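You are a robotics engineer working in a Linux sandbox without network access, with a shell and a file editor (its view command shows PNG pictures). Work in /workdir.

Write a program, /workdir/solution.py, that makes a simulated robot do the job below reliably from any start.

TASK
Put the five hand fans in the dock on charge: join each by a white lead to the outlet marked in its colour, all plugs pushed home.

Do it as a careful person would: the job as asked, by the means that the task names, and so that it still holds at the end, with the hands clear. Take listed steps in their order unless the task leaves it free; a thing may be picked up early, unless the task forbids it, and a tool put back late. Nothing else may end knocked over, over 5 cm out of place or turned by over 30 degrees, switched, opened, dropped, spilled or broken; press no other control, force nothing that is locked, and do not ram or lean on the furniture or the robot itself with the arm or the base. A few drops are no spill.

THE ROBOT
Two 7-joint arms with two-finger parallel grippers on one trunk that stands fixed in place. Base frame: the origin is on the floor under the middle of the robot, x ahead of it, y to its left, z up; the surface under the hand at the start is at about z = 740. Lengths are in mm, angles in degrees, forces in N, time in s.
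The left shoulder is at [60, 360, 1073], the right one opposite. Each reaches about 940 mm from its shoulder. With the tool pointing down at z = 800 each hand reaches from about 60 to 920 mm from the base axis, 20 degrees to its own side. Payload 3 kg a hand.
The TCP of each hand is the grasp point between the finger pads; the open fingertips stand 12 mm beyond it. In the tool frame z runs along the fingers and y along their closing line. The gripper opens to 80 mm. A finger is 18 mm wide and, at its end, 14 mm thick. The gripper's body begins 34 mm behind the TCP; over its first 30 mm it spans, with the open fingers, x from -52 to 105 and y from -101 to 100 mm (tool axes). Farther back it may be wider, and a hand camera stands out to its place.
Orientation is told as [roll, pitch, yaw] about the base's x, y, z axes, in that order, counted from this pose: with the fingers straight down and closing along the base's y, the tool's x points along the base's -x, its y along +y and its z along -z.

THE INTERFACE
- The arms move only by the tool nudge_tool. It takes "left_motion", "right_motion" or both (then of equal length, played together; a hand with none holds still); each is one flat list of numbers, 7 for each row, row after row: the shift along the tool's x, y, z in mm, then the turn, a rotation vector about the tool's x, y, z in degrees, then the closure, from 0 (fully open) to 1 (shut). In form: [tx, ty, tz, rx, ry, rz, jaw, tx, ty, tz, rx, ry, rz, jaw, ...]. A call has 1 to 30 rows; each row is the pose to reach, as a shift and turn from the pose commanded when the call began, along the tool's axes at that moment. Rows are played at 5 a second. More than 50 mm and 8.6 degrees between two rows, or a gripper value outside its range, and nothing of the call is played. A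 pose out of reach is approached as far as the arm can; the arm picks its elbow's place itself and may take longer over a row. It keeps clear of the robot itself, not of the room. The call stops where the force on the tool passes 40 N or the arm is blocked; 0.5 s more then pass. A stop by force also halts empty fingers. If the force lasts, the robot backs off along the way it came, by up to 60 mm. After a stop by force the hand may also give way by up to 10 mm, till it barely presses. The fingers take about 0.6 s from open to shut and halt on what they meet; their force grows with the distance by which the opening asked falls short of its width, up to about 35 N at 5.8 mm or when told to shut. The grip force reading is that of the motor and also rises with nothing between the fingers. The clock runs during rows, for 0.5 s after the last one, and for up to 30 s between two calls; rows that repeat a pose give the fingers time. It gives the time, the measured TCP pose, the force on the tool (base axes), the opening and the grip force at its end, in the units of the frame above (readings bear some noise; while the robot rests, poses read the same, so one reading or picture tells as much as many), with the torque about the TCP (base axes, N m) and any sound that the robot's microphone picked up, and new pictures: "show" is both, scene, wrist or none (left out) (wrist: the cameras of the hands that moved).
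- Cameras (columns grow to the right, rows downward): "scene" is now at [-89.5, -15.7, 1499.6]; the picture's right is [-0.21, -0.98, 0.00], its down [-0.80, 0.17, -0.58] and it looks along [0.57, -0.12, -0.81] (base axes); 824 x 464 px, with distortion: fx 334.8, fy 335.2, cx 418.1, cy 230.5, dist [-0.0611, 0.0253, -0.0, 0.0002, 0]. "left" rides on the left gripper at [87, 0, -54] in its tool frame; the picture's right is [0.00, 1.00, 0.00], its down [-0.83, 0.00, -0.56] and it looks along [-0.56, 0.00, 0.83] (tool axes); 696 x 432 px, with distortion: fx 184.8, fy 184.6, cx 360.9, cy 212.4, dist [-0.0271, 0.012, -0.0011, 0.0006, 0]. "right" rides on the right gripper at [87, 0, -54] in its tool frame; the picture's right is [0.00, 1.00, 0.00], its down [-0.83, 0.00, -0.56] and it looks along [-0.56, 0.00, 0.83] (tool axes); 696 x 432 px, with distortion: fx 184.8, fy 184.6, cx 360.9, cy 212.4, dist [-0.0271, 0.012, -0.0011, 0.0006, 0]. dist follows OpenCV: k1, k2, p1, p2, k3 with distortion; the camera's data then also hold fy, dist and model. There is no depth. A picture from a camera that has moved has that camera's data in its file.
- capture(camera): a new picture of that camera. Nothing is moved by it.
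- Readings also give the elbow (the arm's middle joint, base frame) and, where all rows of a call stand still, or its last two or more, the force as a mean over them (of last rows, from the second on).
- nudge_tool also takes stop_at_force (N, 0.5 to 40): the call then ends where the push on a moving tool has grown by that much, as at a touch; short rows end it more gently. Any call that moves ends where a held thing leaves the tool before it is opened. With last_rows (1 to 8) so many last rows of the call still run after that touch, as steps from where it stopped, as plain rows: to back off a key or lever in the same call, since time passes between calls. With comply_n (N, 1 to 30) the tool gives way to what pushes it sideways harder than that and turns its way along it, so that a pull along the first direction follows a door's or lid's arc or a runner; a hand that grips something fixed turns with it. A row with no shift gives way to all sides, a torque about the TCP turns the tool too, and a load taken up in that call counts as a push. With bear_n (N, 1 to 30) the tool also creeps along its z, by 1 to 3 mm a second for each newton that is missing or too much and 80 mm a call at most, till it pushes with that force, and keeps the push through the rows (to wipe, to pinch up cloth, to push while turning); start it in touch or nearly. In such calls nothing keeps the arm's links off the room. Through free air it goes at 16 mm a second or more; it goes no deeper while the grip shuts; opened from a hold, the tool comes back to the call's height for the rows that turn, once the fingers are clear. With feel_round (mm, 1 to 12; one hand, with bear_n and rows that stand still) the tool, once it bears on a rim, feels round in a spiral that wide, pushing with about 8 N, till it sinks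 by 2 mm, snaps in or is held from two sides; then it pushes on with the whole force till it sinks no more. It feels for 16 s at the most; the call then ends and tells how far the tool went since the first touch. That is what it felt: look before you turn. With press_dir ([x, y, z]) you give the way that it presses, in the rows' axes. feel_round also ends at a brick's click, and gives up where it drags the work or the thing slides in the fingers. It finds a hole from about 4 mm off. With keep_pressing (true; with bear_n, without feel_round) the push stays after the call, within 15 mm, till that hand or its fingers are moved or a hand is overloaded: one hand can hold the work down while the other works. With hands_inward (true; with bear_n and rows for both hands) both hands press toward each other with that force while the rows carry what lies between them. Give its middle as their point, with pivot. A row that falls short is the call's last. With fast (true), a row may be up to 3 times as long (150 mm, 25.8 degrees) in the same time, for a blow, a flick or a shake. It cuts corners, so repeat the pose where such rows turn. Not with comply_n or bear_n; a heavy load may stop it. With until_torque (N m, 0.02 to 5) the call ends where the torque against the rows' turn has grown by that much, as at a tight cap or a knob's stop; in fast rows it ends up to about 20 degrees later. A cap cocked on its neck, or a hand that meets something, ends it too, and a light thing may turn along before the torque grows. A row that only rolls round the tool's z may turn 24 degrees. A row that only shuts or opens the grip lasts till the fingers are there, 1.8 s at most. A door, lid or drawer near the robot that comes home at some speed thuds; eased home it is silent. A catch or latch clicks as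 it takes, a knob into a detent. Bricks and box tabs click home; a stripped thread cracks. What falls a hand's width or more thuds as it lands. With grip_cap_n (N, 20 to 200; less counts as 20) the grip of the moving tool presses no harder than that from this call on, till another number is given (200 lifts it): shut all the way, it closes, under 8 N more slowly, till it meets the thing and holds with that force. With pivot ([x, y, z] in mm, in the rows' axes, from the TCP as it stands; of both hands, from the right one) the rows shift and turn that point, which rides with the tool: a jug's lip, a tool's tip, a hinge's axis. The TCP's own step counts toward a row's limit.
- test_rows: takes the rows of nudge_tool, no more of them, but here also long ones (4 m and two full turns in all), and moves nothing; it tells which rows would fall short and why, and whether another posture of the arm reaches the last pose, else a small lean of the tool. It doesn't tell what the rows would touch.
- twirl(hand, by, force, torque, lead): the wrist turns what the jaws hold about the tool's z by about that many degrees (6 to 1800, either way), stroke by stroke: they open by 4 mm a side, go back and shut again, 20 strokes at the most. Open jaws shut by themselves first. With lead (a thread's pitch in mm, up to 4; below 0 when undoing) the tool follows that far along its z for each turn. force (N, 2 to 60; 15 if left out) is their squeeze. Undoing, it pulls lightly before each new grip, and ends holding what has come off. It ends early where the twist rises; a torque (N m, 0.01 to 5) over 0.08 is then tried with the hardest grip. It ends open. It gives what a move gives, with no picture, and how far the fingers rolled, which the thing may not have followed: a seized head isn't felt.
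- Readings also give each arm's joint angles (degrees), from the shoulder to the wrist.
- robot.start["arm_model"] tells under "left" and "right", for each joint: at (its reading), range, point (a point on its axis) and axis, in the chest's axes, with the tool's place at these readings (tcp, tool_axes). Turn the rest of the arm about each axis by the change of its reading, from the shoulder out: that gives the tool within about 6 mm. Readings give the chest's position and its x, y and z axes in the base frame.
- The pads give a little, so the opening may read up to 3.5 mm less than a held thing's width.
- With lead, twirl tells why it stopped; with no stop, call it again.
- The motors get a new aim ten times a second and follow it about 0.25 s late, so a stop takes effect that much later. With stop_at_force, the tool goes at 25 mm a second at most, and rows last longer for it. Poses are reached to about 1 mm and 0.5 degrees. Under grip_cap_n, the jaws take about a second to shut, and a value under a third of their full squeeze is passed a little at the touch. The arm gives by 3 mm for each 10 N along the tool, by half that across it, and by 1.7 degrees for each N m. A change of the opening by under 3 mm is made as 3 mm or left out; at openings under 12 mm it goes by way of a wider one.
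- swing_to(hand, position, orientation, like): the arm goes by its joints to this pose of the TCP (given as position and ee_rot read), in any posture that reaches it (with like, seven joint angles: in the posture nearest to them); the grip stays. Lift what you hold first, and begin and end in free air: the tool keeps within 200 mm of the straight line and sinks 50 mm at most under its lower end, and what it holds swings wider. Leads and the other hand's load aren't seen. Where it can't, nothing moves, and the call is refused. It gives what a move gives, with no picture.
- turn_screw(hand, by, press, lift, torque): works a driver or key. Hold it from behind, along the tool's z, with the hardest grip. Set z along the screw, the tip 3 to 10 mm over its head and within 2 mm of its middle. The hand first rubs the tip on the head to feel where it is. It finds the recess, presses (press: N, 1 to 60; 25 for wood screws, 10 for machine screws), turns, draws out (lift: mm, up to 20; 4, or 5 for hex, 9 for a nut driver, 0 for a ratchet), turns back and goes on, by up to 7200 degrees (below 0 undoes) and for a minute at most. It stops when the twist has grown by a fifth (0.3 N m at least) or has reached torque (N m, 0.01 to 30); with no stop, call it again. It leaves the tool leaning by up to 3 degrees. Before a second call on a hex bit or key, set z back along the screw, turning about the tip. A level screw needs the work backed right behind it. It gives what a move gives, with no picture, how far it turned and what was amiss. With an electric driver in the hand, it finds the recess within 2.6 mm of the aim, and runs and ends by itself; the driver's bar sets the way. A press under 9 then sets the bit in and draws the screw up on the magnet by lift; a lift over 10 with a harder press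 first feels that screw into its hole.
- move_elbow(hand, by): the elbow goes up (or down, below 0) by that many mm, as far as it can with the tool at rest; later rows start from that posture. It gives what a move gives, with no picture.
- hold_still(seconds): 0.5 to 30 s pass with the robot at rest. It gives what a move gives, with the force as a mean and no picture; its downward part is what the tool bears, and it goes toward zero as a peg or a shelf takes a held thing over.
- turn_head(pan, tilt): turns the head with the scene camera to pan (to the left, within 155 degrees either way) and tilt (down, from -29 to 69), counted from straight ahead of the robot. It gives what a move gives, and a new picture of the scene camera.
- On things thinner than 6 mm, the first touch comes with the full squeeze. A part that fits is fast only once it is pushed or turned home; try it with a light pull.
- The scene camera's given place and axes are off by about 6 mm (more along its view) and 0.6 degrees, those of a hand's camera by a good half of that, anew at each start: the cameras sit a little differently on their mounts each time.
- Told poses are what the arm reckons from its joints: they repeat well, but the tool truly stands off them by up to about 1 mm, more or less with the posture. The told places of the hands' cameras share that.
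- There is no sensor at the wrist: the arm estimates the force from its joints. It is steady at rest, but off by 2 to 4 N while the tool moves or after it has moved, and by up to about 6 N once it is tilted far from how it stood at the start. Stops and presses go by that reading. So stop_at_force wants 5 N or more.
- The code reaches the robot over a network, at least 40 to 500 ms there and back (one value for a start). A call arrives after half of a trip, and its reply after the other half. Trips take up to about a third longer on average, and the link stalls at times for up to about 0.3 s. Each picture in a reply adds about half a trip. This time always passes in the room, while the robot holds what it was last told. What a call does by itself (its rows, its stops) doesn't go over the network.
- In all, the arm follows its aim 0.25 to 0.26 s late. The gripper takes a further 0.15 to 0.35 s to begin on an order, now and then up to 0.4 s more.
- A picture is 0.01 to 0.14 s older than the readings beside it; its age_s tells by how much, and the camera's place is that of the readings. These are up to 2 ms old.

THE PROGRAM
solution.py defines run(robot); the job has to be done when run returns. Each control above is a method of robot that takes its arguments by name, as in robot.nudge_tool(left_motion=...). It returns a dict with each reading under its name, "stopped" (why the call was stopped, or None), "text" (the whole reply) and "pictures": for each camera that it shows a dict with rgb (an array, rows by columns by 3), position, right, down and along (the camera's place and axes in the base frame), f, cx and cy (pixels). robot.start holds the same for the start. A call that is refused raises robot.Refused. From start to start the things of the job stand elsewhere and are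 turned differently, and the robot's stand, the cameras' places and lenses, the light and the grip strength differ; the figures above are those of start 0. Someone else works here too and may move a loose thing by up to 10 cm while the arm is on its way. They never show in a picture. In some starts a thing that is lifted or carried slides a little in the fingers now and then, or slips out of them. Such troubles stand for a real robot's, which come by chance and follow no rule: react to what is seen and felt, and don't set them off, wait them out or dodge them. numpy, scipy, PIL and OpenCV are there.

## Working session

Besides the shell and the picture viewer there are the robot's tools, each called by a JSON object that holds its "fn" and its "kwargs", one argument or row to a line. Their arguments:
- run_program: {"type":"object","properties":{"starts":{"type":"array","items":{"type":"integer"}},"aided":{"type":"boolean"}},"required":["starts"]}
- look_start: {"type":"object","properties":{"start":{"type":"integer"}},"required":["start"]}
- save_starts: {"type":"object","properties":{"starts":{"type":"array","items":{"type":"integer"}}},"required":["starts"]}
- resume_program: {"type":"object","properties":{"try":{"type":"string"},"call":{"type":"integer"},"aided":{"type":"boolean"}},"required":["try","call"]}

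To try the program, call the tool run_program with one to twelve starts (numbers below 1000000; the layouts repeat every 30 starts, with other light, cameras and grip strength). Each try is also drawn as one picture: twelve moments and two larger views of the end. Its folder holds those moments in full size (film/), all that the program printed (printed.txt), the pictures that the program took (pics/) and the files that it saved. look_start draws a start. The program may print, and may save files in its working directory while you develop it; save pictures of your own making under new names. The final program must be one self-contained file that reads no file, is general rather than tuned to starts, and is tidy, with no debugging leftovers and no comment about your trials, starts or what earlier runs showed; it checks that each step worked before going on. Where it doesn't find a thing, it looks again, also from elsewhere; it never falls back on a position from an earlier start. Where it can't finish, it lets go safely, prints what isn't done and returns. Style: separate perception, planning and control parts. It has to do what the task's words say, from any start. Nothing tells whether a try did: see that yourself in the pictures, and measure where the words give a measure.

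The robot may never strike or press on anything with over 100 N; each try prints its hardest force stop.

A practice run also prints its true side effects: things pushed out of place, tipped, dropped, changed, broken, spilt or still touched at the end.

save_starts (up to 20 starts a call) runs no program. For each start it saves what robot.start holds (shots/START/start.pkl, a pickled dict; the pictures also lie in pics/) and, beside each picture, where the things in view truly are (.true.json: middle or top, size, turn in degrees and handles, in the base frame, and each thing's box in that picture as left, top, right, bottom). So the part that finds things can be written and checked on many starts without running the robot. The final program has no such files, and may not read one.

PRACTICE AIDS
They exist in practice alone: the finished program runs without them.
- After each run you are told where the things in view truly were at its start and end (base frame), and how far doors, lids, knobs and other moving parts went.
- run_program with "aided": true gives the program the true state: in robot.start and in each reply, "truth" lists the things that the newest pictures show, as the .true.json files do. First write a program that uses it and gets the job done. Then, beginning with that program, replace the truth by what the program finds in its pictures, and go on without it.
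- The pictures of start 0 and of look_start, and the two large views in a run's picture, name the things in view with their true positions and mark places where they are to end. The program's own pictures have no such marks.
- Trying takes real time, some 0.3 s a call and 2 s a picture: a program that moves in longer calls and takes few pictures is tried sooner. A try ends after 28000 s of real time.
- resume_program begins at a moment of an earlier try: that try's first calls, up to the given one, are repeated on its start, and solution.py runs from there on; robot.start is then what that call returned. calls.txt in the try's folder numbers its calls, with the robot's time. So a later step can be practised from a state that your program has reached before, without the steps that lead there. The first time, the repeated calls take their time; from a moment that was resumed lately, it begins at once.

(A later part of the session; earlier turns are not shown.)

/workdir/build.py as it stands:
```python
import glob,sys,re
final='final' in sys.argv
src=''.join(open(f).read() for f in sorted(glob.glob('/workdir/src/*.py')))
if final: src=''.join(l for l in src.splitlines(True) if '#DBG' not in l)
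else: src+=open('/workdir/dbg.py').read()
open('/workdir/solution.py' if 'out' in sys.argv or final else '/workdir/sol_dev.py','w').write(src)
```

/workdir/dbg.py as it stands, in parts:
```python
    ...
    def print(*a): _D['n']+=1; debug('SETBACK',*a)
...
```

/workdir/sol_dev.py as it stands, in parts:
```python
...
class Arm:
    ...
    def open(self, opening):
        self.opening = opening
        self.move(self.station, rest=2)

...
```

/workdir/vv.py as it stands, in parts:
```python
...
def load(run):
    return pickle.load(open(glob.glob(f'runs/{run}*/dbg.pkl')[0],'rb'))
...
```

```bash
cd /workdir && grep -n "def arching_ways" -A32 src/f_plan.py; grep -n "def carrying_way" -A26 src/f_plan.py; cat ov.py | head -30; python3 - <<'E'
import pickle
d=pickle.load(open('runs/069_start197/dbg.pkl','rb'))
print(type(d), d.keys() if hasattr(d,'keys') else len(d))
E
grep -n "def debug" -A16 build.py dev.py dbg.py src/*.py | head -70
```

```text
497:def arching_ways(start, over, lead, dock):
498-    """Ways from a leaning grasp to over a hole, by which a cord that is plugged into a fan at its other end is
499-    lifted clear of the fan's loop; best first."""
500-    ways, lifted = [], start.shifted(28 * UP)
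501-    for tilt in (-25, 0, start.tilt):
502-        low, high = drawing_out(dock, lead, replace(start, yaw=dock.yaw, tilt=tilt))
503-        top = replace(high.toward(over, 0.45), p=over_lane(dock, lead.socket, dock.frame.local(high.p)[1], 265, 266))
504-        ways.append([lifted, low, high, top, over.at_height(lead.socket[2] + 175)])
505-    return ways + [[lifted, *ways[0][2:]], [lifted, *ways[0][3:]]]
506-
507-
508-def carrying_height(grasp, end, axis, relief):
509-    """How far a plug is lifted so that it and the hand clear all that lies on their way."""
510-    hull = np.vstack([hand_points(grasp.opening), box_corners((-33, -9, 0), (33, 9, 14))])
511-    behind = end.shifted(-RUN_IN * axis)
512-    swept = [a.toward(b, share).pose.apply(hull) for a, b in ((grasp.station, behind), (behind, end))
513-             for share in np.linspace(0, 1, 16)]
514-    return relief.blockage(np.vstack(swept))[1] + 22
515-
516-
517-def carrying_way(start, end, axis, lift, lead, dock):
518-    """Stations by which a plug is taken to where it lies along this axis, with its cord lifted over things."""
519-    last = [end.shifted(lift * UP), end.shifted(10 * UP)]
520-    if lead.socket is None:
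521-        extra = np.clip(0.5 * np.linalg.norm(end.p - start.p) - lift, 0, 50)
522-        return [start.shifted((lift + extra) * UP),
523-                end.shifted((lift + extra) * UP - (RUN_IN + 0.4 * extra) * axis)] + last
524-    facing = replace(end, yaw=end.yaw + wrap(dock.yaw - heading(-axis)))
525-    across = replace(end, p=over_lane(dock, lead.socket, dock.frame.local(end.p)[1], 150, 290))
526-    return [start.shifted(lift * UP), *drawing_out(dock, lead, facing), across] + last
527-
528-
529-def rolling_way(start, plug, roll, relief):
517:def carrying_way(start, end, axis, lift, lead, dock):
518-    """Stations by which a plug is taken to where it lies along this axis, with its cord lifted over things."""
519-    last = [end.shifted(lift * UP), end.shifted(10 * UP)]
520-    if lead.socket is None:
521-        extra = np.clip(0.5 * np.linalg.norm(end.p - start.p) - lift, 0, 50)
522-        return [start.shifted((lift + extra) * UP),
523-                end.shifted((lift + extra) * UP - (RUN_IN + 0.4 * extra) * axis)] + last
524-    facing = replace(end, yaw=end.yaw + wrap(dock.yaw - heading(-axis)))
525-    across = replace(end, p=over_lane(dock, lead.socket, dock.frame.local(end.p)[1], 150, 290))
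526-    return [start.shifted(lift * UP), *drawing_out(dock, lead, facing), across] + last
527-
528-
529-def rolling_way(start, plug, roll, relief):
530-    """Stations by which a plug, gripped on edge from above, is lifted, rolled over this far, and brought down leaning
531-    to that side; or None if the hand or the wrist has no room for it."""
532-    offset, lean = start.pose.local(plug.pose.p), np.copysign(20, roll)
533-    hull = np.vstack([hand_points(30.0), *[box_corners((-55, -55, z), (55, 55, z)) for z in (-160, -210, -260)]])
534-    stages = [(60, 0), (125, 0.4 * roll), (125, roll), (125, roll), (70, lean), (20, lean), (12, lean)]
535-    way = [Station(vec(*plug.pose.p[:2], relief.table + height) - tool_axes(start.yaw, 0, angle) @ offset,
536-                   start.yaw, 0, angle) for height, angle in stages]
537-    return way if all(relief.blockage(station.pose.apply(hull))[1] == 0 for station in way) else None
538-
539-
540-def low_way(start, over):
541-    return [start.shifted(100 * UP + 26 * unit(over.p - start.p))]
542-
543-
# overview: python3 ov.py RUN [t0 t1]
import sys,re,glob
r=glob.glob(f'runs/{sys.argv[1]}')[0]; t0,t1=(map(float,sys.argv[2:4]) if len(sys.argv)>3 else (0,1e9)); out=[]; n=0
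for l in open(r+'/log.txt'):
    m=re.match(r'\[(\d+)\] +(.*)',l)
    if not m or not t0<=int(m[1])<=t1: continue
    s=m[2]; w=s.split()
    if w[0]=='push': n+=1; continue
    if 'heard: snap' in s: out.append(f'SNAP({n+1})'); n=-1
    elif w[0]=='FAN': out.append(f'\n{m[1]} FAN{w[1]}')
    elif w[0]=='SETBACK': out.append(f'\n  {m[1]} !'+s[8:].replace('Trying again: ','').replace('the ',''))
    elif w[0] in('carry','scrape'): out.append(w[0]+w[1][0])
    elif w[0]=='layout': out.append(f'{m[1]}:spread'+w[2][0])
    elif w[0] in('haul','unfold','final','sweep'): out.append(f'{m[1]}:'+w[0])
    elif w[0]=='heights': out.append(s)
    elif 'PINNED' in s: out.append(f'{m[1]}:PINNED')
    elif 'at 40 N' in s: out.append(f'{m[1]}:40N')
    elif 'left the tool' in s: out.append(f'{m[1]}:SLIP')
    elif 'heard' in s: out.append(f'{m[1]}:'+re.search(r'heard: (\w+)',s)[1])
print(*out)
<class 'dict'> dict_keys(['views', 'surveys', 'plugs', 't', 'n'])
dbg.py:7:def debug(*a):
dbg.py-8-    _print(f"[{_D['t']:.0f}]",*[round(float(x),2) if isinstance(x,(float,np.floating)) else x for x in a],file=_F,flush=True)
dbg.py:9:def debug_reply(arm,r):
dbg.py-10-    _D['t']=r['t']
dbg.py-11-    ex=[l for l in r['text'].split('\n') if not l.startswith(('left_','right_','chest','head','t:','stops so','pictures','left joints','right joints')) and 'joints allow' not in l and 'changed by as much as was asked' not in l]
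dbg.py-12-    if ex: debug('   !',' | '.join(ex)[:150])
dbg.py:13:def debug_view(arm,r,v):
dbg.py-14-    p=dict(r['pictures'][arm.hand]); p['rgb']=cv2.imencode('.png',p['rgb'])[1]
dbg.py-15-    v.no=len(_D['views']); v.truth=r.get('truth'); _D['views'].append(dict(pic=p,hand=arm.hand,tool=(v.tool.p,v.tool.R),opening=v.opening,mount=arm.mount,truth=r.get('truth'),t=_D['t']))
dbg.py-16-def _cmp(views,p):
dbg.py-17-    T=[x for v in views for x in (v.truth or []) if 'plug' in x['name']]
dbg.py-18-    s=f"{p.shape.name[0]}{p.pose.p.round()} h{heading(p.axis):.0f} r{p.roll:.0f} p{p.pitch:.0f} s{p.score:.2f}"
dbg.py-19-    if T:
dbg.py-20-        x=min(T,key=lambda x:np.linalg.norm(x['centre']-p.pose.p)); e=x['centre']-p.pose.p
dbg.py-21-        s+=f" e{p.pose.local(x['centre'])} tilt{x['tilt']}" if x['name'][0]==p.shape.name[0] and np.linalg.norm(e)<9 else ' FALSE'
dbg.py-22-    return s
dbg.py:23:def debug_survey(arm,S):
dbg.py-24-    d=S.dock; _D['surveys'].append(dict(views=[v.no for v in S.views],dock=(d.frame.p,d.frame.R,d.outlets,d.sockets,d.outlet_of_fan),t=_D['t']))
dbg.py-25-    odd=[s for p in S.plugs for s in [_cmp(S.views,p)] if 'FALSE' in s or p.score<.6 or p.roll>10 or abs(p.pitch)>3]
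dbg.py-26-    debug('survey',len(_D['surveys'])-1,[v.no for v in S.views],len(S.plugs),'plugs;',' / '.join(odd))
dbg.py:27:def debug_plug(tag,v,p):
dbg.py-28-    if p is None: return debug(tag,v.no,None)
dbg.py-29-    _D['plugs'].append((tag,v.no,p.shape.name,p.pose.p.copy(),p.pose.R.copy(),p.score)); debug(tag,v.no,_cmp([v],p))
dbg.py:30:def debug_leads(J):
dbg.py-31-    f=lambda p:'-' if p is None else '%d,%d'%tuple(J.working.dock.frame.local(p.pose.p)[:2])
dbg.py-32-    debug('  leads',*[f"{'*' if l is J.lead else ''}[{f(l.small)} {f(l.large)} d{l.doubt:.0f}{'' if l.cord is None else 'c'}]" for l in J.leads])
dbg.py:33:def debug_after(J,arm):
dbg.py-34-    v=arm.look(); debug('after',v.no)
dbg.py:35:def debug_final(J):
dbg.py-36-    arm=J.working; v=J.dock_views(arm,arm.dock.frame.apply((0,110*arm.side,0)))[-1]
dbg.py-37-    debug('final',v.no)
dbg.py:38:def debug_end(robot):
dbg.py-39-    _pk.dump(_D,open('dbg.pkl','wb'))
dbg.py-40-
dbg.py-41-if __name__!='sol_dev':
dbg.py-42-    def print(*a): _D['n']+=1; debug('SETBACK',*a)
dbg.py:43:def debug_scene(J):
dbg.py-44-    r=J.robot.capture(camera='scene'); T=[x for x in r.get('truth') or [] if x['name']=='large plug']
dbg.py-45-    _D.setdefault('scenes',[]).append((_D['t'],cv2.imencode('.jpg',r['pictures']['scene']['rgb'])[1]))
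dbg.py-46-    if T and J.lead.large:
dbg.py-47-        x=min(T,key=lambda x:np.linalg.norm((x['centre']-J.working.pose.p)[:2])-.5*x['centre'][2]); debug('scene',len(_D['scenes'])-1,J.working.dock.frame.local(J.working.pose.p).round(),J.working.dock.frame.local(x['centre']).round(),x['tilt'])
```

```bash
cd /workdir && python3 build.py final && awk 'length>120' solution.py | wc -l; python3 -m py_compile solution.py && grep -n -i "debug\|DBG\|truth\|open(\|pickle" solution.py; wc -l solution.py; md5sum solution.py; cp solution.py final_070.py; free -m | head -2; df -h . | tail -1
```

```text
0
1742:    def open(self, opening):
2042:        arm.open(min(arm.width + 9, FULL_OPENING))
2105:                arm.open(plug.shape.body[1] + 3)
2116:        arm.open(plug.shape.body[1] + (4 if arm.width > plug.shape.body[1] - 2 else 9))     # room to fall flat
2134:            arm.open(max(grasp.opening, arm.opening))
2547 solution.py
8b82be492dd7efa7ebd7358a0ff79298  solution.py
               total        used        free      shared  buff/cache   available
Mem:            3984         407        3204          13         628        3576
/dev/vda        252G   18G   64G  22% /
```

{"fn": "run_program", "kwargs": {
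  "starts": [300,301,302,303,304,305,306,307,308,309]
}}

```text
start 300: the program ran to its end; ended at 1611 s after 753 calls; force stops 0; side effects: none; picture: runs/070_start300/film.png
truly, at the start (base frame, mm): white lead middle [469.0, 284.0, 742.0]; large plug middle [478.0, 170.0, 744.0], turned -171.0 degrees; small plug middle [513.0, 188.0, 744.0], turned -169.0 degrees; white lead middle [440.0, 307.0, 743.0]; large plug middle [400.0, 208.0, 744.0], turned 175.0 degrees; small plug middle [424.0, 196.0, 744.0], turned 162.0 degrees; white lead middle [362.0, -39.0, 742.0]; large plug middle [400.0, 65.0, 744.0], turned -30.0 degrees; small plug middle [433.0, 46.0, 744.0], turned -30.0 degrees; white lead middle [491.0, -382.0, 743.0]; large plug middle [516.0, -266.0, 744.0], turned -15.0 degrees; small plug middle [532.0, -293.0, 744.0], turned -8.0 degrees; white lead middle [433.0, -429.0, 745.0]; large plug middle [390.0, -329.0, 744.0], turned 22.0 degrees; small plug middle [328.0, -411.0, 730.0], turned 122.0 degrees; yellow hand fan middle [647.0, 160.0, 769.0], turned -90.0 degrees
truly, at the end (base frame, mm): white lead middle [568.0, 104.0, 809.0]; large plug middle [521.0, -15.0, 788.0], turned 90.0 degrees; small plug middle [637.0, 159.0, 794.0], turned 92.0 degrees; white lead middle [587.0, 87.0, 796.0]; large plug middle [519.0, 30.0, 788.0], turned 90.0 degrees; small plug middle [638.0, 50.0, 794.0], turned 90.0 degrees; white lead middle [598.0, -118.0, 807.0]; large plug middle [520.0, -60.0, 788.0], turned 91.0 degrees; small plug middle [637.0, -61.0, 794.0], turned 89.0 degrees; white lead middle [603.0, -204.0, 798.0]; large plug middle [522.0, -105.0, 790.0], turned 90.0 degrees; small plug middle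 [636.0, -283.0, 795.0], turned -88.0 degrees; white lead middle [598.0, -116.0, 807.0]; large plug middle [521.0, -150.0, 788.0], turned -90.0 degrees; small plug middle [636.0, -170.0, 794.0], turned 90.0 degrees

start 301: the program ran to its end; ended at 1064 s after 626 calls; force stops 0; side effects: none; picture: runs/070_start301/film.png
truly, at the start (base frame, mm): white lead middle [512.0, 276.0, 742.0]; large plug middle [489.0, 167.0, 744.0], turned 178.0 degrees; small plug middle [527.0, 166.0, 744.0], turned 178.0 degrees; white lead middle [392.0, 355.0, 742.0]; large plug middle [431.0, 252.0, 744.0], turned -149.0 degrees; small plug middle [464.0, 271.0, 744.0], turned -149.0 degrees; white lead middle [457.0, 0.0, 742.0]; large plug middle [414.0, 100.0, 744.0], turned 19.0 degrees; small plug middle [450.0, 113.0, 744.0], turned 19.0 degrees; white lead middle [508.0, -308.0, 742.0]; large plug middle [488.0, -199.0, 744.0], turned 0.0 degrees; small plug middle [526.0, -198.0, 744.0], turned 0.0 degrees; white lead middle [434.0, -386.0, 742.0]; large plug middle [406.0, -278.0, 744.0], turned 5.0 degrees; small plug middle [444.0, -275.0, 744.0], turned 5.0 degrees; orange hand fan middle [647.0, -230.0, 769.0], turned -90.0 degrees
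truly, at the end (base frame, mm): white lead middle [607.0, 120.0, 821.0]; large plug middle [520.0, 35.0, 788.0], turned -90.0 degrees; small plug middle [637.0, 210.0, 794.0], turned 91.0 degrees; white lead middle [587.0, 137.0, 797.0]; large plug middle [520.0, 80.0, 788.0], turned 90.0 degrees; small plug middle [637.0, 99.0, 794.0], turned 91.0 degrees; white lead middle [590.0, -58.0, 808.0]; large plug middle [520.0, -10.0, 788.0], turned 90.0 degrees; small plug middle [638.0, -10.0, 794.0], turned 89.0 degrees; white lead middle [619.0, -133.0, 810.0]; large plug middle [521.0, -55.0, 788.0], turned -90.0 degrees; small plug middle [638.0, -230.0, 794.0], turned 90.0 degrees; white lead middle [588.0, -157.0, 799.0]; large plug middle [520.0, -100.0, 788.0], turned 89.0 degrees; small plug middle [638.0, -120.0, 794.0], turned 90.0 degrees

start 302: the program ran to its end; ended at 1124 s after 591 calls; force stops 0; side effects: none; picture: runs/070_start302/film.png
truly, at the start (base frame, mm): white lead middle [550.0, 382.0, 742.0]; large plug middle [531.0, 273.0, 744.0], turned -180.0 degrees; small plug middle [569.0, 273.0, 744.0], turned -180.0 degrees; white lead middle [431.0, 359.0, 742.0]; large plug middle [446.0, 249.0, 744.0], turned -162.0 degrees; small plug middle [482.0, 261.0, 744.0], turned -162.0 degrees; white lead middle [492.0, 4.0, 742.0]; large plug middle [468.0, 112.0, 744.0], turned 3.0 degrees; small plug middle [506.0, 114.0, 744.0], turned 3.0 degrees; white lead middle [571.0, -277.0, 742.0]; large plug middle [537.0, -174.0, 744.0], turned 14.0 degrees; small plug middle [574.0, -165.0, 744.0], turned 14.0 degrees; white lead middle [454.0, -269.0, 742.0]; large plug middle [458.0, -158.0, 744.0], turned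 -12.0 degrees; small plug middle [496.0, -166.0, 744.0], turned -12.0 degrees; yellow hand fan middle [697.0, 260.0, 769.0], turned -90.0 degrees
truly, at the end (base frame, mm): white lead middle [618.0, 204.0, 810.0]; large plug middle [571.0, 85.0, 788.0], turned 91.0 degrees; small plug middle [688.0, 259.0, 794.0], turned 91.0 degrees; white lead middle [637.0, 187.0, 796.0]; large plug middle [569.0, 130.0, 788.0], turned 90.0 degrees; small plug middle [687.0, 149.0, 794.0], turned 91.0 degrees; white lead middle [638.0, 75.0, 796.0]; large plug middle [570.0, 40.0, 788.0], turned -90.0 degrees; small plug middle [687.0, 40.0, 794.0], turned 90.0 degrees; white lead middle [658.0, -92.0, 818.0]; large plug middle [570.0, -5.0, 788.0], turned -90.0 degrees; small plug middle [688.0, -180.0, 794.0], turned 90.0 degrees; white lead middle [640.0, -107.0, 799.0]; large plug middle [570.0, -50.0, 788.0], turned 90.0 degrees; small plug middle [688.0, -69.0, 794.0], turned 90.0 degrees

start 303: the program ran to its end; ended at 1148 s after 627 calls; force stops 0; side effects: none; picture: runs/070_start303/film.png
truly, at the start (base frame, mm): white lead middle [569.0, 341.0, 742.0]; large plug middle [580.0, 231.0, 744.0], turned -164.0 degrees; small plug middle [617.0, 241.0, 744.0], turned -164.0 degrees; white lead middle [506.0, 342.0, 742.0]; large plug middle [501.0, 232.0, 744.0], turned -172.0 degrees; small plug middle [539.0, 236.0, 744.0], turned -172.0 degrees; white lead middle [509.0, 6.0, 742.0]; large plug middle [496.0, 117.0, 744.0], turned -3.0 degrees; small plug middle [534.0, 115.0, 744.0], turned -3.0 degrees; white lead middle [618.0, -271.0, 742.0]; large plug middle [582.0, -166.0, 744.0], turned 9.0 degrees; small plug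 middle [619.0, -160.0, 744.0], turned 9.0 degrees; white lead middle [463.0, -270.0, 742.0]; large plug middle [504.0, -168.0, 744.0], turned -32.0 degrees; small plug middle [537.0, -187.0, 744.0], turned -32.0 degrees; orange hand fan middle [747.0, -180.0, 769.0], turned -90.0 degrees
truly, at the end (base frame, mm): white lead middle [708.0, 169.0, 822.0]; large plug middle [621.0, 85.0, 788.0], turned -90.0 degrees; small plug middle [737.0, 260.0, 794.0], turned 90.0 degrees; white lead middle [687.0, 187.0, 797.0]; large plug middle [619.0, 130.0, 788.0], turned 90.0 degrees; small plug middle [737.0, 149.0, 794.0], turned 91.0 degrees; white lead middle [694.0, -2.0, 801.0]; large plug middle [620.0, 40.0, 788.0], turned 90.0 degrees; small plug middle [738.0, 40.0, 794.0], turned 89.0 degrees; white lead middle [669.0, -125.0, 811.0]; large plug middle [620.0, -5.0, 788.0], turned 90.0 degrees; small plug middle [738.0, -179.0, 794.0], turned 89.0 degrees; white lead middle [687.0, -107.0, 798.0]; large plug middle [619.0, -50.0, 788.0], turned 90.0 degrees; small plug middle [736.0, -70.0, 794.0], turned 89.0 degrees

start 304: the program ran to its end; ended at 1405 s after 816 calls; force stops 0; side effects: none; picture: runs/070_start304/film.png
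truly, at the start (base frame, mm): white lead middle [640.0, 327.0, 742.0]; large plug middle [582.0, 233.0, 744.0], turned 158.0 degrees; small plug middle [617.0, 218.0, 744.0], turned 158.0 degrees; white lead middle [522.0, 249.0, 742.0]; large plug middle [542.0, 140.0, 744.0], turned -160.0 degrees; small plug middle [578.0, 153.0, 744.0], turned -160.0 degrees; white lead middle [480.0, -22.0, 742.0]; large plug middle [488.0, 89.0, 744.0], turned -14.0 degrees; small plug middle [525.0, 79.0, 744.0], turned -14.0 degrees; white lead middle [567.0, -345.0, 742.0]; large plug middle [586.0, -234.0, 744.0], turned -22.0 degrees; small plug middle [620.0, -249.0, 744.0], turned -24.0 degrees; white lead middle [514.0, -277.0, 742.0]; large plug middle [520.0, -166.0, 744.0], turned -9.0 degrees; small plug middle [555.0, -175.0, 744.0], turned -21.0 degrees; orange hand fan middle [747.0, -230.0, 769.0], turned -90.0 degrees
truly, at the end (base frame, mm): white lead middle [668.0, 141.0, 806.0]; large plug middle [620.0, 35.0, 788.0], turned 90.0 degrees; small plug middle [736.0, 210.0, 794.0], turned -91.0 degrees; white lead middle [688.0, 137.0, 796.0]; large plug middle [620.0, 80.0, 788.0], turned 90.0 degrees; small plug middle [738.0, 99.0, 794.0], turned 91.0 degrees; white lead middle [690.0, -56.0, 808.0]; large plug middle [620.0, -10.0, 788.0], turned 90.0 degrees; small plug middle [738.0, -9.0, 794.0], turned 89.0 degrees; white lead middle [668.0, -175.0, 810.0]; large plug middle [620.0, -55.0, 788.0], turned 88.0 degrees; small plug middle [737.0, -230.0, 794.0], turned 89.0 degrees; white lead middle [687.0, -157.0, 799.0]; large plug middle [619.0, -100.0, 788.0], turned 89.0 degrees; small plug middle [738.0, -120.0, 794.0], turned 90.0 degrees
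Trying again: the fingers didn't shut cleanly on the large plug.

start 305: the program ran to its end; ended at 1340 s after 706 calls; force stops 0; side effects: none; picture: runs/070_start305/film.png
truly, at the start (base frame, mm): white lead middle [455.0, 226.0, 742.0]; large plug middle [426.0, 119.0, 744.0], turned 175.0 degrees; small plug middle [464.0, 116.0, 744.0], turned 175.0 degrees; white lead middle [334.0, 199.0, 742.0]; large plug middle [347.0, 89.0, 744.0], turned -164.0 degrees; small plug middle [383.0, 100.0, 744.0], turned -164.0 degrees; white lead middle [380.0, -138.0, 742.0]; large plug middle [361.0, -60.0, 744.0], turned 25.0 degrees; small plug middle [395.0, -44.0, 744.0], turned 25.0 degrees; white lead middle [482.0, -354.0, 742.0]; large plug middle [434.0, -262.0, 744.0], turned 33.0 degrees; small plug middle [466.0, -241.0, 744.0], turned 33.0 degrees; white lead middle [352.0, -325.0, 742.0]; large plug middle [351.0, -214.0, 745.0], turned -9.0 degrees; small plug middle [388.0, -220.0, 744.0], turned -9.0 degrees; blue hand fan middle [597.0, 50.0, 769.0], turned -90.0 degrees
truly, at the end (base frame, mm): white lead middle [549.0, 82.0, 804.0]; large plug middle [470.0, -15.0, 788.0], turned -90.0 degrees; small plug middle [587.0, 160.0, 794.0], turned 92.0 degrees; white lead middle [534.0, 88.0, 796.0]; large plug middle [470.0, 30.0, 788.0], turned 91.0 degrees; small plug middle [588.0, 50.0, 794.0], turned 92.0 degrees; white lead middle [544.0, -115.0, 807.0]; large plug middle [470.0, -60.0, 788.0], turned 89.0 degrees; small plug middle [587.0, -60.0, 794.0], turned 89.0 degrees; white lead middle [520.0, -217.0, 804.0]; large plug middle [470.0, -105.0, 788.0], turned 91.0 degrees; small plug middle [587.0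, -280.0, 794.0], turned 89.0 degrees; white lead middle [533.0, -165.0, 805.0]; large plug middle [469.0, -150.0, 788.0], turned -89.0 degrees; small plug middle [588.0, -170.0, 794.0], turned 90.0 degrees
Trying again: the right arm didn't get through.
Trying again: the right arm didn't get through.

start 306: the program ran to its end; ended at 1110 s after 649 calls; force stops 0; side effects: none; picture: runs/070_start306/film.png
truly, at the start (base frame, mm): white lead middle [433.0, 317.0, 742.0]; large plug middle [421.0, 207.0, 744.0], turned -176.0 degrees; small plug middle [459.0, 209.0, 744.0], turned -176.0 degrees; white lead middle [325.0, 308.0, 742.0]; large plug middle [335.0, 198.0, 744.0], turned -165.0 degrees; small plug middle [372.0, 207.0, 744.0], turned -165.0 degrees; white lead middle [347.0, -8.0, 742.0]; large plug middle [351.0, 103.0, 744.0], turned -12.0 degrees; small plug middle [388.0, 95.0, 744.0], turned -12.0 degrees; white lead middle [414.0, -222.0, 742.0]; large plug middle [392.0, -113.0, 744.0], turned 1.0 degrees; small plug middle [430.0, -112.0, 744.0], turned 1.0 degrees; white lead middle [324.0, -283.0, 742.0]; large plug middle [336.0, -173.0, 744.0], turned -16.0 degrees; small plug middle [373.0, -183.0, 744.0], turned -16.0 degrees; orange hand fan middle [597.0, -180.0, 769.0], turned -90.0 degrees
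truly, at the end (base frame, mm): white lead middle [549.0, 180.0, 804.0]; large plug middle [470.0, 85.0, 788.0], turned -90.0 degrees; small plug middle [587.0, 260.0, 794.0], turned 89.0 degrees; white lead middle [536.0, 187.0, 797.0]; large plug middle [469.0, 130.0, 788.0], turned 90.0 degrees; small plug middle [587.0, 150.0, 794.0], turned 91.0 degrees; white lead middle [555.0, -1.0, 797.0]; large plug middle [470.0, 40.0, 788.0], turned 89.0 degrees; small plug middle [587.0, 39.0, 795.0], turned 89.0 degrees; white lead middle [520.0, -120.0, 806.0]; large plug middle [471.0, -5.0, 788.0], turned 90.0 degrees; small plug middle [588.0, -180.0, 794.0], turned 90.0 degrees; white lead middle [551.0, -107.0, 796.0]; large plug middle [470.0, -50.0, 788.0], turned 90.0 degrees; small plug middle [587.0, -71.0, 794.0], turned 89.0 degrees

start 307: the program ran to its end; ended at 1261 s after 708 calls; force stops 0; side effects: none; picture: runs/070_start307/film.png
truly, at the start (base frame, mm): white lead middle [513.0, 221.0, 742.0]; large plug middle [476.0, 120.0, 744.0], turned 163.0 degrees; small plug middle [512.0, 109.0, 744.0], turned 163.0 degrees; white lead middle [418.0, 218.0, 742.0]; large plug middle [399.0, 109.0, 744.0], turned 180.0 degrees; small plug middle [437.0, 109.0, 744.0], turned 180.0 degrees; white lead middle [421.0, -83.0, 742.0]; large plug middle [422.0, 28.0, 744.0], turned -10.0 degrees; small plug middle [459.0, 22.0, 744.0], turned -11.0 degrees; white lead middle [520.0, -389.0, 742.0]; large plug middle [480.0, -285.0, 744.0], turned 11.0 degrees; small plug middle [518.0, -278.0, 744.0], turned 11.0 degrees; white lead middle [420.0, -358.0, 742.0]; large plug middle [390.0, -251.0, 744.0], turned 6.0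 degrees; small plug middle [428.0, -247.0, 744.0], turned 6.0 degrees; orange hand fan middle [647.0, -280.0, 769.0], turned -90.0 degrees
truly, at the end (base frame, mm): white lead middle [566.0, 104.0, 810.0]; large plug middle [520.0, -15.0, 788.0], turned 90.0 degrees; small plug middle [638.0, 160.0, 794.0], turned 90.0 degrees; white lead middle [587.0, 87.0, 796.0]; large plug middle [520.0, 30.0, 788.0], turned 89.0 degrees; small plug middle [638.0, 49.0, 794.0], turned 91.0 degrees; white lead middle [585.0, -61.0, 805.0]; large plug middle [521.0, -60.0, 788.0], turned -90.0 degrees; small plug middle [637.0, -60.0, 794.0], turned 89.0 degrees; white lead middle [622.0, -173.0, 817.0]; large plug middle [520.0, -105.0, 788.0], turned -90.0 degrees; small plug middle [637.0, -280.0, 794.0], turned 90.0 degrees; white lead middle [586.0, -208.0, 798.0]; large plug middle [519.0, -150.0, 788.0], turned 90.0 degrees; small plug middle [637.0, -170.0, 794.0], turned 89.0 degrees
Trying again: the small plug isn't in sight.

start 308: the program ran to its end; ended at 1186 s after 793 calls; force stops 2, the hardest at 40 N; side effects: none; picture: runs/070_start308/film.png
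truly, at the start (base frame, mm): white lead middle [411.0, 353.0, 742.0]; large plug middle [384.0, 246.0, 744.0], turned 176.0 degrees; small plug middle [422.0, 243.0, 744.0], turned 176.0 degrees; white lead middle [330.0, 402.0, 742.0]; large plug middle [310.0, 294.0, 744.0], turned 180.0 degrees; small plug middle [348.0, 293.0, 744.0], turned 180.0 degrees; white lead middle [332.0, 69.0, 742.0]; large plug middle [302.0, 176.0, 744.0], turned 6.0 degrees; small plug middle [340.0, 180.0, 744.0], turned 6.0 degrees; white lead middle [399.0, -238.0, 743.0]; large plug middle [386.0, -132.0, 744.0], turned -4.0 degrees; small plug middle [424.0, -126.0, 744.0], turned -6.0 degrees; white lead middle [360.0, -320.0, 743.0]; large plug middle [315.0, -213.0, 744.0], turned 14.0 degrees; small plug middle [360.0, -214.0, 744.0], turned 16.0 degrees; orange hand fan middle [547.0, -180.0, 769.0], turned -90.0 degrees
truly, at the end (base frame, mm): white lead middle [519.0, 162.0, 811.0]; large plug middle [421.0, 85.0, 788.0], turned -90.0 degrees; small plug middle [537.0, 260.0, 794.0], turned 91.0 degrees; white lead middle [485.0, 189.0, 794.0]; large plug middle [420.0, 130.0, 788.0], turned 91.0 degrees; small plug middle [536.0, 149.0, 794.0], turned 91.0 degrees; white lead middle [499.0, -19.0, 809.0]; large plug middle [421.0, 40.0, 788.0], turned 89.0 degrees; small plug middle [537.0, 40.0, 794.0], turned 89.0 degrees; white lead middle [507.0, -101.0, 806.0]; large plug middle [422.0, -5.0, 788.0], turned -90.0 degrees; small plug middle [537.0, -180.0, 794.0], turned 88.0 degrees; white lead middle [497.0, -17.0, 807.0]; large plug middle [420.0, -50.0, 788.0], turned -91.0 degrees; small plug middle [537.0, -70.0, 794.0], turned 90.0 degrees; yellow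 hand fan middle [546.0, 260.0, 769.0], turned -90.0 degrees

start 309: the program ran to its end; ended at 1358 s after 786 calls; force stops 0; side effects: none; picture: runs/070_start309/film.png
truly, at the start (base frame, mm): white lead middle [500.0, 242.0, 743.0]; large plug middle [479.0, 133.0, 744.0], turned 179.0 degrees; small plug middle [517.0, 133.0, 744.0], turned -179.0 degrees; white lead middle [452.0, 257.0, 742.0]; large plug middle [392.0, 164.0, 744.0], turned 157.0 degrees; small plug middle [427.0, 149.0, 744.0], turned 159.0 degrees; white lead middle [409.0, -111.0, 742.0]; large plug middle [416.0, 0.0, 744.0], turned -14.0 degrees; small plug middle [453.0, -9.0, 744.0], turned -14.0 degrees; white lead middle [458.0, -322.0, 742.0]; large plug middle [445.0, -212.0, 744.0], turned -3.0 degrees; small plug middle [482.0, -214.0, 744.0], turned -3.0 degrees; white lead middle [426.0, -410.0, 743.0]; large plug middle [409.0, -301.0, 744.0], turned -1.0 degrees; small plug middle [447.0, -301.0, 744.0], turned -2.0 degrees; orange hand fan middle [647.0, -280.0, 769.0], turned -90.0 degrees
truly, at the end (base frame, mm): white lead middle [567.0, 104.0, 810.0]; large plug middle [519.0, -15.0, 788.0], turned 90.0 degrees; small plug middle [637.0, 160.0, 795.0], turned 91.0 degrees; white lead middle [585.0, 87.0, 796.0]; large plug middle [519.0, 30.0, 788.0], turned 90.0 degrees; small plug middle [637.0, 49.0, 794.0], turned 91.0 degrees; white lead middle [597.0, -104.0, 799.0]; large plug middle [520.0, -60.0, 788.0], turned 89.0 degrees; small plug middle [638.0, -59.0, 794.0], turned 90.0 degrees; white lead middle [571.0, -219.0, 804.0]; large plug middle [520.0, -105.0, 788.0], turned 88.0 degrees; small plug middle [638.0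, -280.0, 794.0], turned 89.0 degrees; white lead middle [599.0, -109.0, 808.0]; large plug middle [520.0, -150.0, 788.0], turned -89.0 degrees; small plug middle [637.0, -170.0, 794.0], turned 89.0 degrees
Trying again: the large plug didn't go into its hole.
```

```bash
cd /workdir; ls runs/070_start300; cat runs/070_start300/printed.txt; ls runs/070_start300/pics | tail -12; tail -30 runs/070_start300/calls.txt | tr '\n' ';'
```

```text
calls.txt
film
film.png
pics
printed.txt
solution.py
777_right.json
777_right.png
800_right.json
800_right.png
802_right.json
802_right.png
804_right.json
804_right.png
806_right.json
806_right.png
808_right.json
808_right.png
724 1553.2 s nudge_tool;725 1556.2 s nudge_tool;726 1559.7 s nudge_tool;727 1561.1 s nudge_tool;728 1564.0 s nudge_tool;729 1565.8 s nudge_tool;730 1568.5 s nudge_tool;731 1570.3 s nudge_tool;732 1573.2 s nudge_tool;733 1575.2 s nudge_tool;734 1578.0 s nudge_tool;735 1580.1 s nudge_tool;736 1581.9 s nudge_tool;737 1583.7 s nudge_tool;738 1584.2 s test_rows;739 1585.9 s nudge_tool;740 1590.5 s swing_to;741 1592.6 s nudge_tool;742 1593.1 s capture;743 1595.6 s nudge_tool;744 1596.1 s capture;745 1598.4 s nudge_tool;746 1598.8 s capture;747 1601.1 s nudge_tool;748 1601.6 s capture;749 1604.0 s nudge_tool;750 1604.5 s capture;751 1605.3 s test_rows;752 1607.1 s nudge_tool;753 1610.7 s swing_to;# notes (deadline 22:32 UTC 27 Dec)
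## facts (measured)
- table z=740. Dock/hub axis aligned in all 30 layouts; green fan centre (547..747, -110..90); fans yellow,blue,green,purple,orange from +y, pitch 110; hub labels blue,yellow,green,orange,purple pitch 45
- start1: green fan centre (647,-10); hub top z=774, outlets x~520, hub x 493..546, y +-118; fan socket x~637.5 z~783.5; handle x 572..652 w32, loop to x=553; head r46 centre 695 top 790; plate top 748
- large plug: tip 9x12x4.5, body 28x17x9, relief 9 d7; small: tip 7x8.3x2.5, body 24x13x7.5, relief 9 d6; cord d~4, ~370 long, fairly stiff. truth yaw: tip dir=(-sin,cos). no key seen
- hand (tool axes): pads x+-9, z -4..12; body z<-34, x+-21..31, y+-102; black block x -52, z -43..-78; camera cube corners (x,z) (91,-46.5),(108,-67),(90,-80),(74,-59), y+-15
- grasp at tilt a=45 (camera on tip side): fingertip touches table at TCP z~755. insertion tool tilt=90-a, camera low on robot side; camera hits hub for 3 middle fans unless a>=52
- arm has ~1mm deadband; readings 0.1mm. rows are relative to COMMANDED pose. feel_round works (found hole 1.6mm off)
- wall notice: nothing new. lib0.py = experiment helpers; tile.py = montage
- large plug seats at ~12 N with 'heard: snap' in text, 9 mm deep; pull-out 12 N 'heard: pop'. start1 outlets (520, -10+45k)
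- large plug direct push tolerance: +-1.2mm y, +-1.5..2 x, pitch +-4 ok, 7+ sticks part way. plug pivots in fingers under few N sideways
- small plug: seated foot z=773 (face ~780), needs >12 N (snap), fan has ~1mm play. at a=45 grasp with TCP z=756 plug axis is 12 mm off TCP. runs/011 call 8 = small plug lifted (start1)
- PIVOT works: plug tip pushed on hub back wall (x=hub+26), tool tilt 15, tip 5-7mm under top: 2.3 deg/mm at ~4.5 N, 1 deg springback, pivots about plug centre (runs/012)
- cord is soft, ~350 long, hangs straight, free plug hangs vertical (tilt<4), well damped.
## mid-air two-handed grasp TRIED AND DROPPED (block pushes cord, plug swings, low contrast)
## PLAN (single arm per plug, lead by lead, small plug first)
 calibrate wrist cams on hub labels/rims (multi view); survey from above; pair plugs by orientation-lifted Dijkstra + memory;
 tilted grasp a=45 if collision-free else RELAY (vertical grasp, lay in clear spot, regrasp); topple on-edge plugs with finger sweep; pivot on hub wall for 3 middle fans (a>=57);
 measure in hand; insert (direct, then feel_round, wiggle), 'snap' = ok, push on to ~20 N; watch 'pop'. Middle lead first (hand body hits hub plugs). lib1.py = two-arm motion helper (Two, ori)
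```

View /workdir/runs/070_start300/film.png

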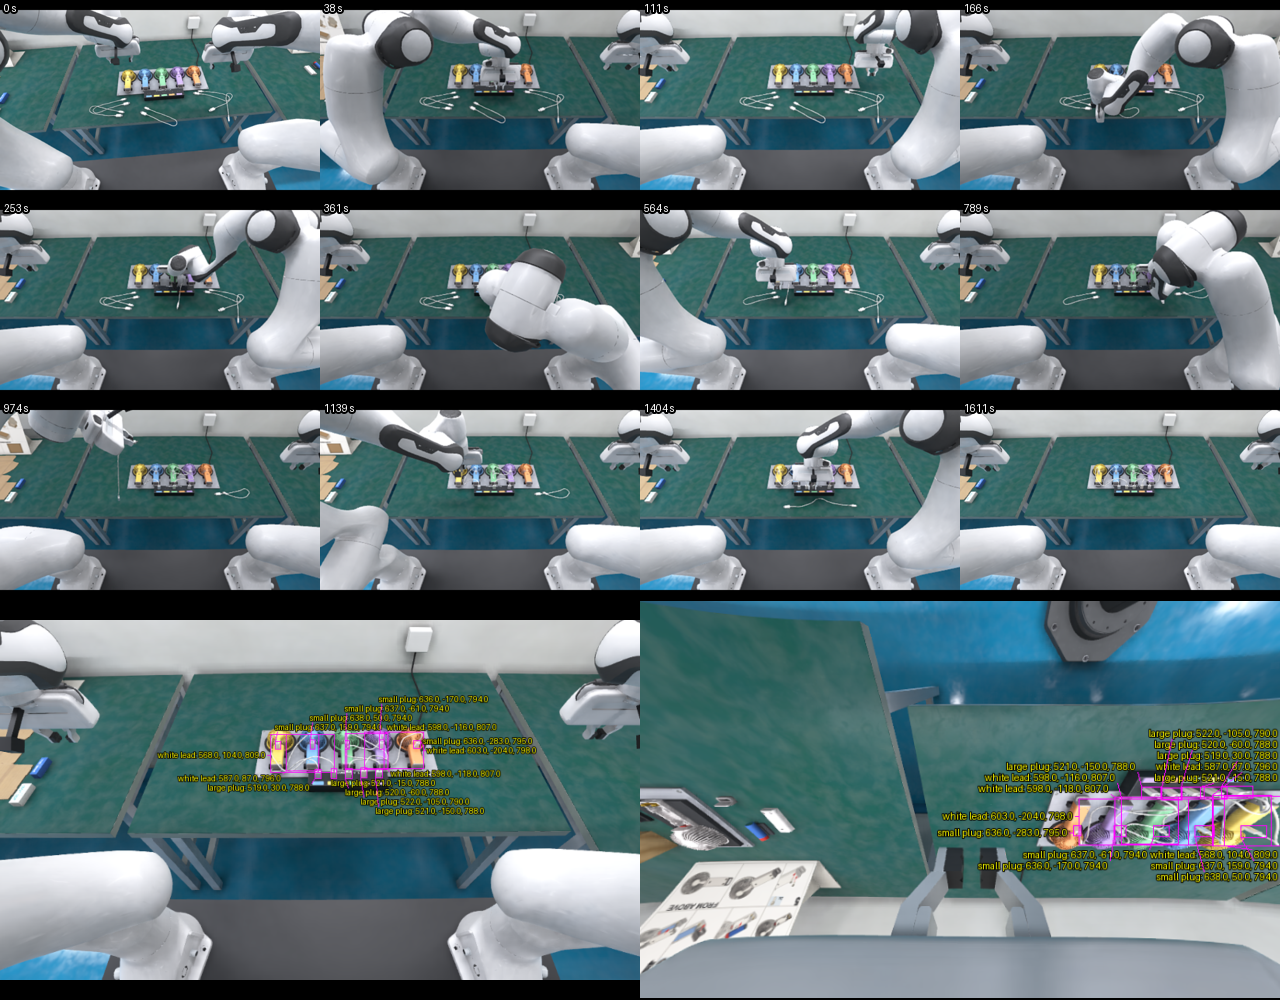

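```bash
cd /workdir && ls runs/070_start300/pics | grep png | tail -16 | tr '\n' ' '; python3 - <<'E'
import cv2,json,numpy as np,glob
fs=sorted(glob.glob('runs/070_start300/pics/*.png'))[-6:]
out=[]
for f in fs:
    j=json.load(open(f[:-4]+'.json')); im=cv2.imread(f)
    d=np.array([521,-105,785])-np.array(j['position'])
    x,y,z=[d@np.array(j[k]) for k in('right','down','along')]
    u,v=int(j['cx']+j['f']*x/z),int(j['cy']+j['f']*y/z)
    c=cv2.getRectSubPix(im,(150,110),(u,v)); c=cv2.resize(c,None,fx=3.4,fy=3.4,interpolation=cv2.INTER_CUBIC)
    cv2.putText(c,f.split('/')[-1],(3,15),0,.5,(0,0,255),1); out.append(c)
cv2.imwrite('v/m.png',np.vstack([np.hstack(out[:3]),np.hstack(out[3:])]))
E
grep -n "def gone_from" -A22 src/*.py
```

```text
710_right.png 712_right.png 715_right.png 739_right.png 754_right.png 756_right.png 758_right.png 760_right.png 762_right.png 765_right.png 777_right.png 800_right.png 802_right.png 804_right.png 806_right.png 808_right.png - run 047: 28,29 ok; 26 (believed 10, one small out), 27 (8)
src/d_plug.py:205:def gone_from(views, shape, hole, forward):
src/d_plug.py-206-    """Whether these pictures show that no plug stands in this hole: in all of them its body would look light, and
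src/d_plug.py-207-    less tinted than the handle or label in front of the hole."""
src/d_plug.py-208-    def shades(points):
src/d_plug.py-209-        return np.vstack([np.log(view.sample(points)[view.sees(points)] + 30) - view.white_level for view in views])
src/d_plug.py-210-    views = sorted(views, key=lambda view: np.linalg.norm(view.camera.p - hole))[:3]
src/d_plug.py-211-    body = shades(hole + np.outer(np.linspace(5, shape.body[0] - 3, 6), UP))
src/d_plug.py-212-    patch = shades(hole - 21 * forward + box_corners((-3, -9, 0), (3, 9, 0)))
src/d_plug.py-213-    if len(body) < 6 or len(patch) < 6:
src/d_plug.py-214-        return False
src/d_plug.py-215-    tint = np.median(patch - patch.mean(1, keepdims=True), axis=0)
src/d_plug.py-216-    white = (body.min(1) > -0.6) & (body @ tint < 0.7 * tint @ tint)
src/d_plug.py-217-    debug("  stands", shape.name, np.mean(white)) if np.mean(white) < 0.9 else 0  #DBG
src/d_plug.py-218-    return np.mean(white) < 0.35
```

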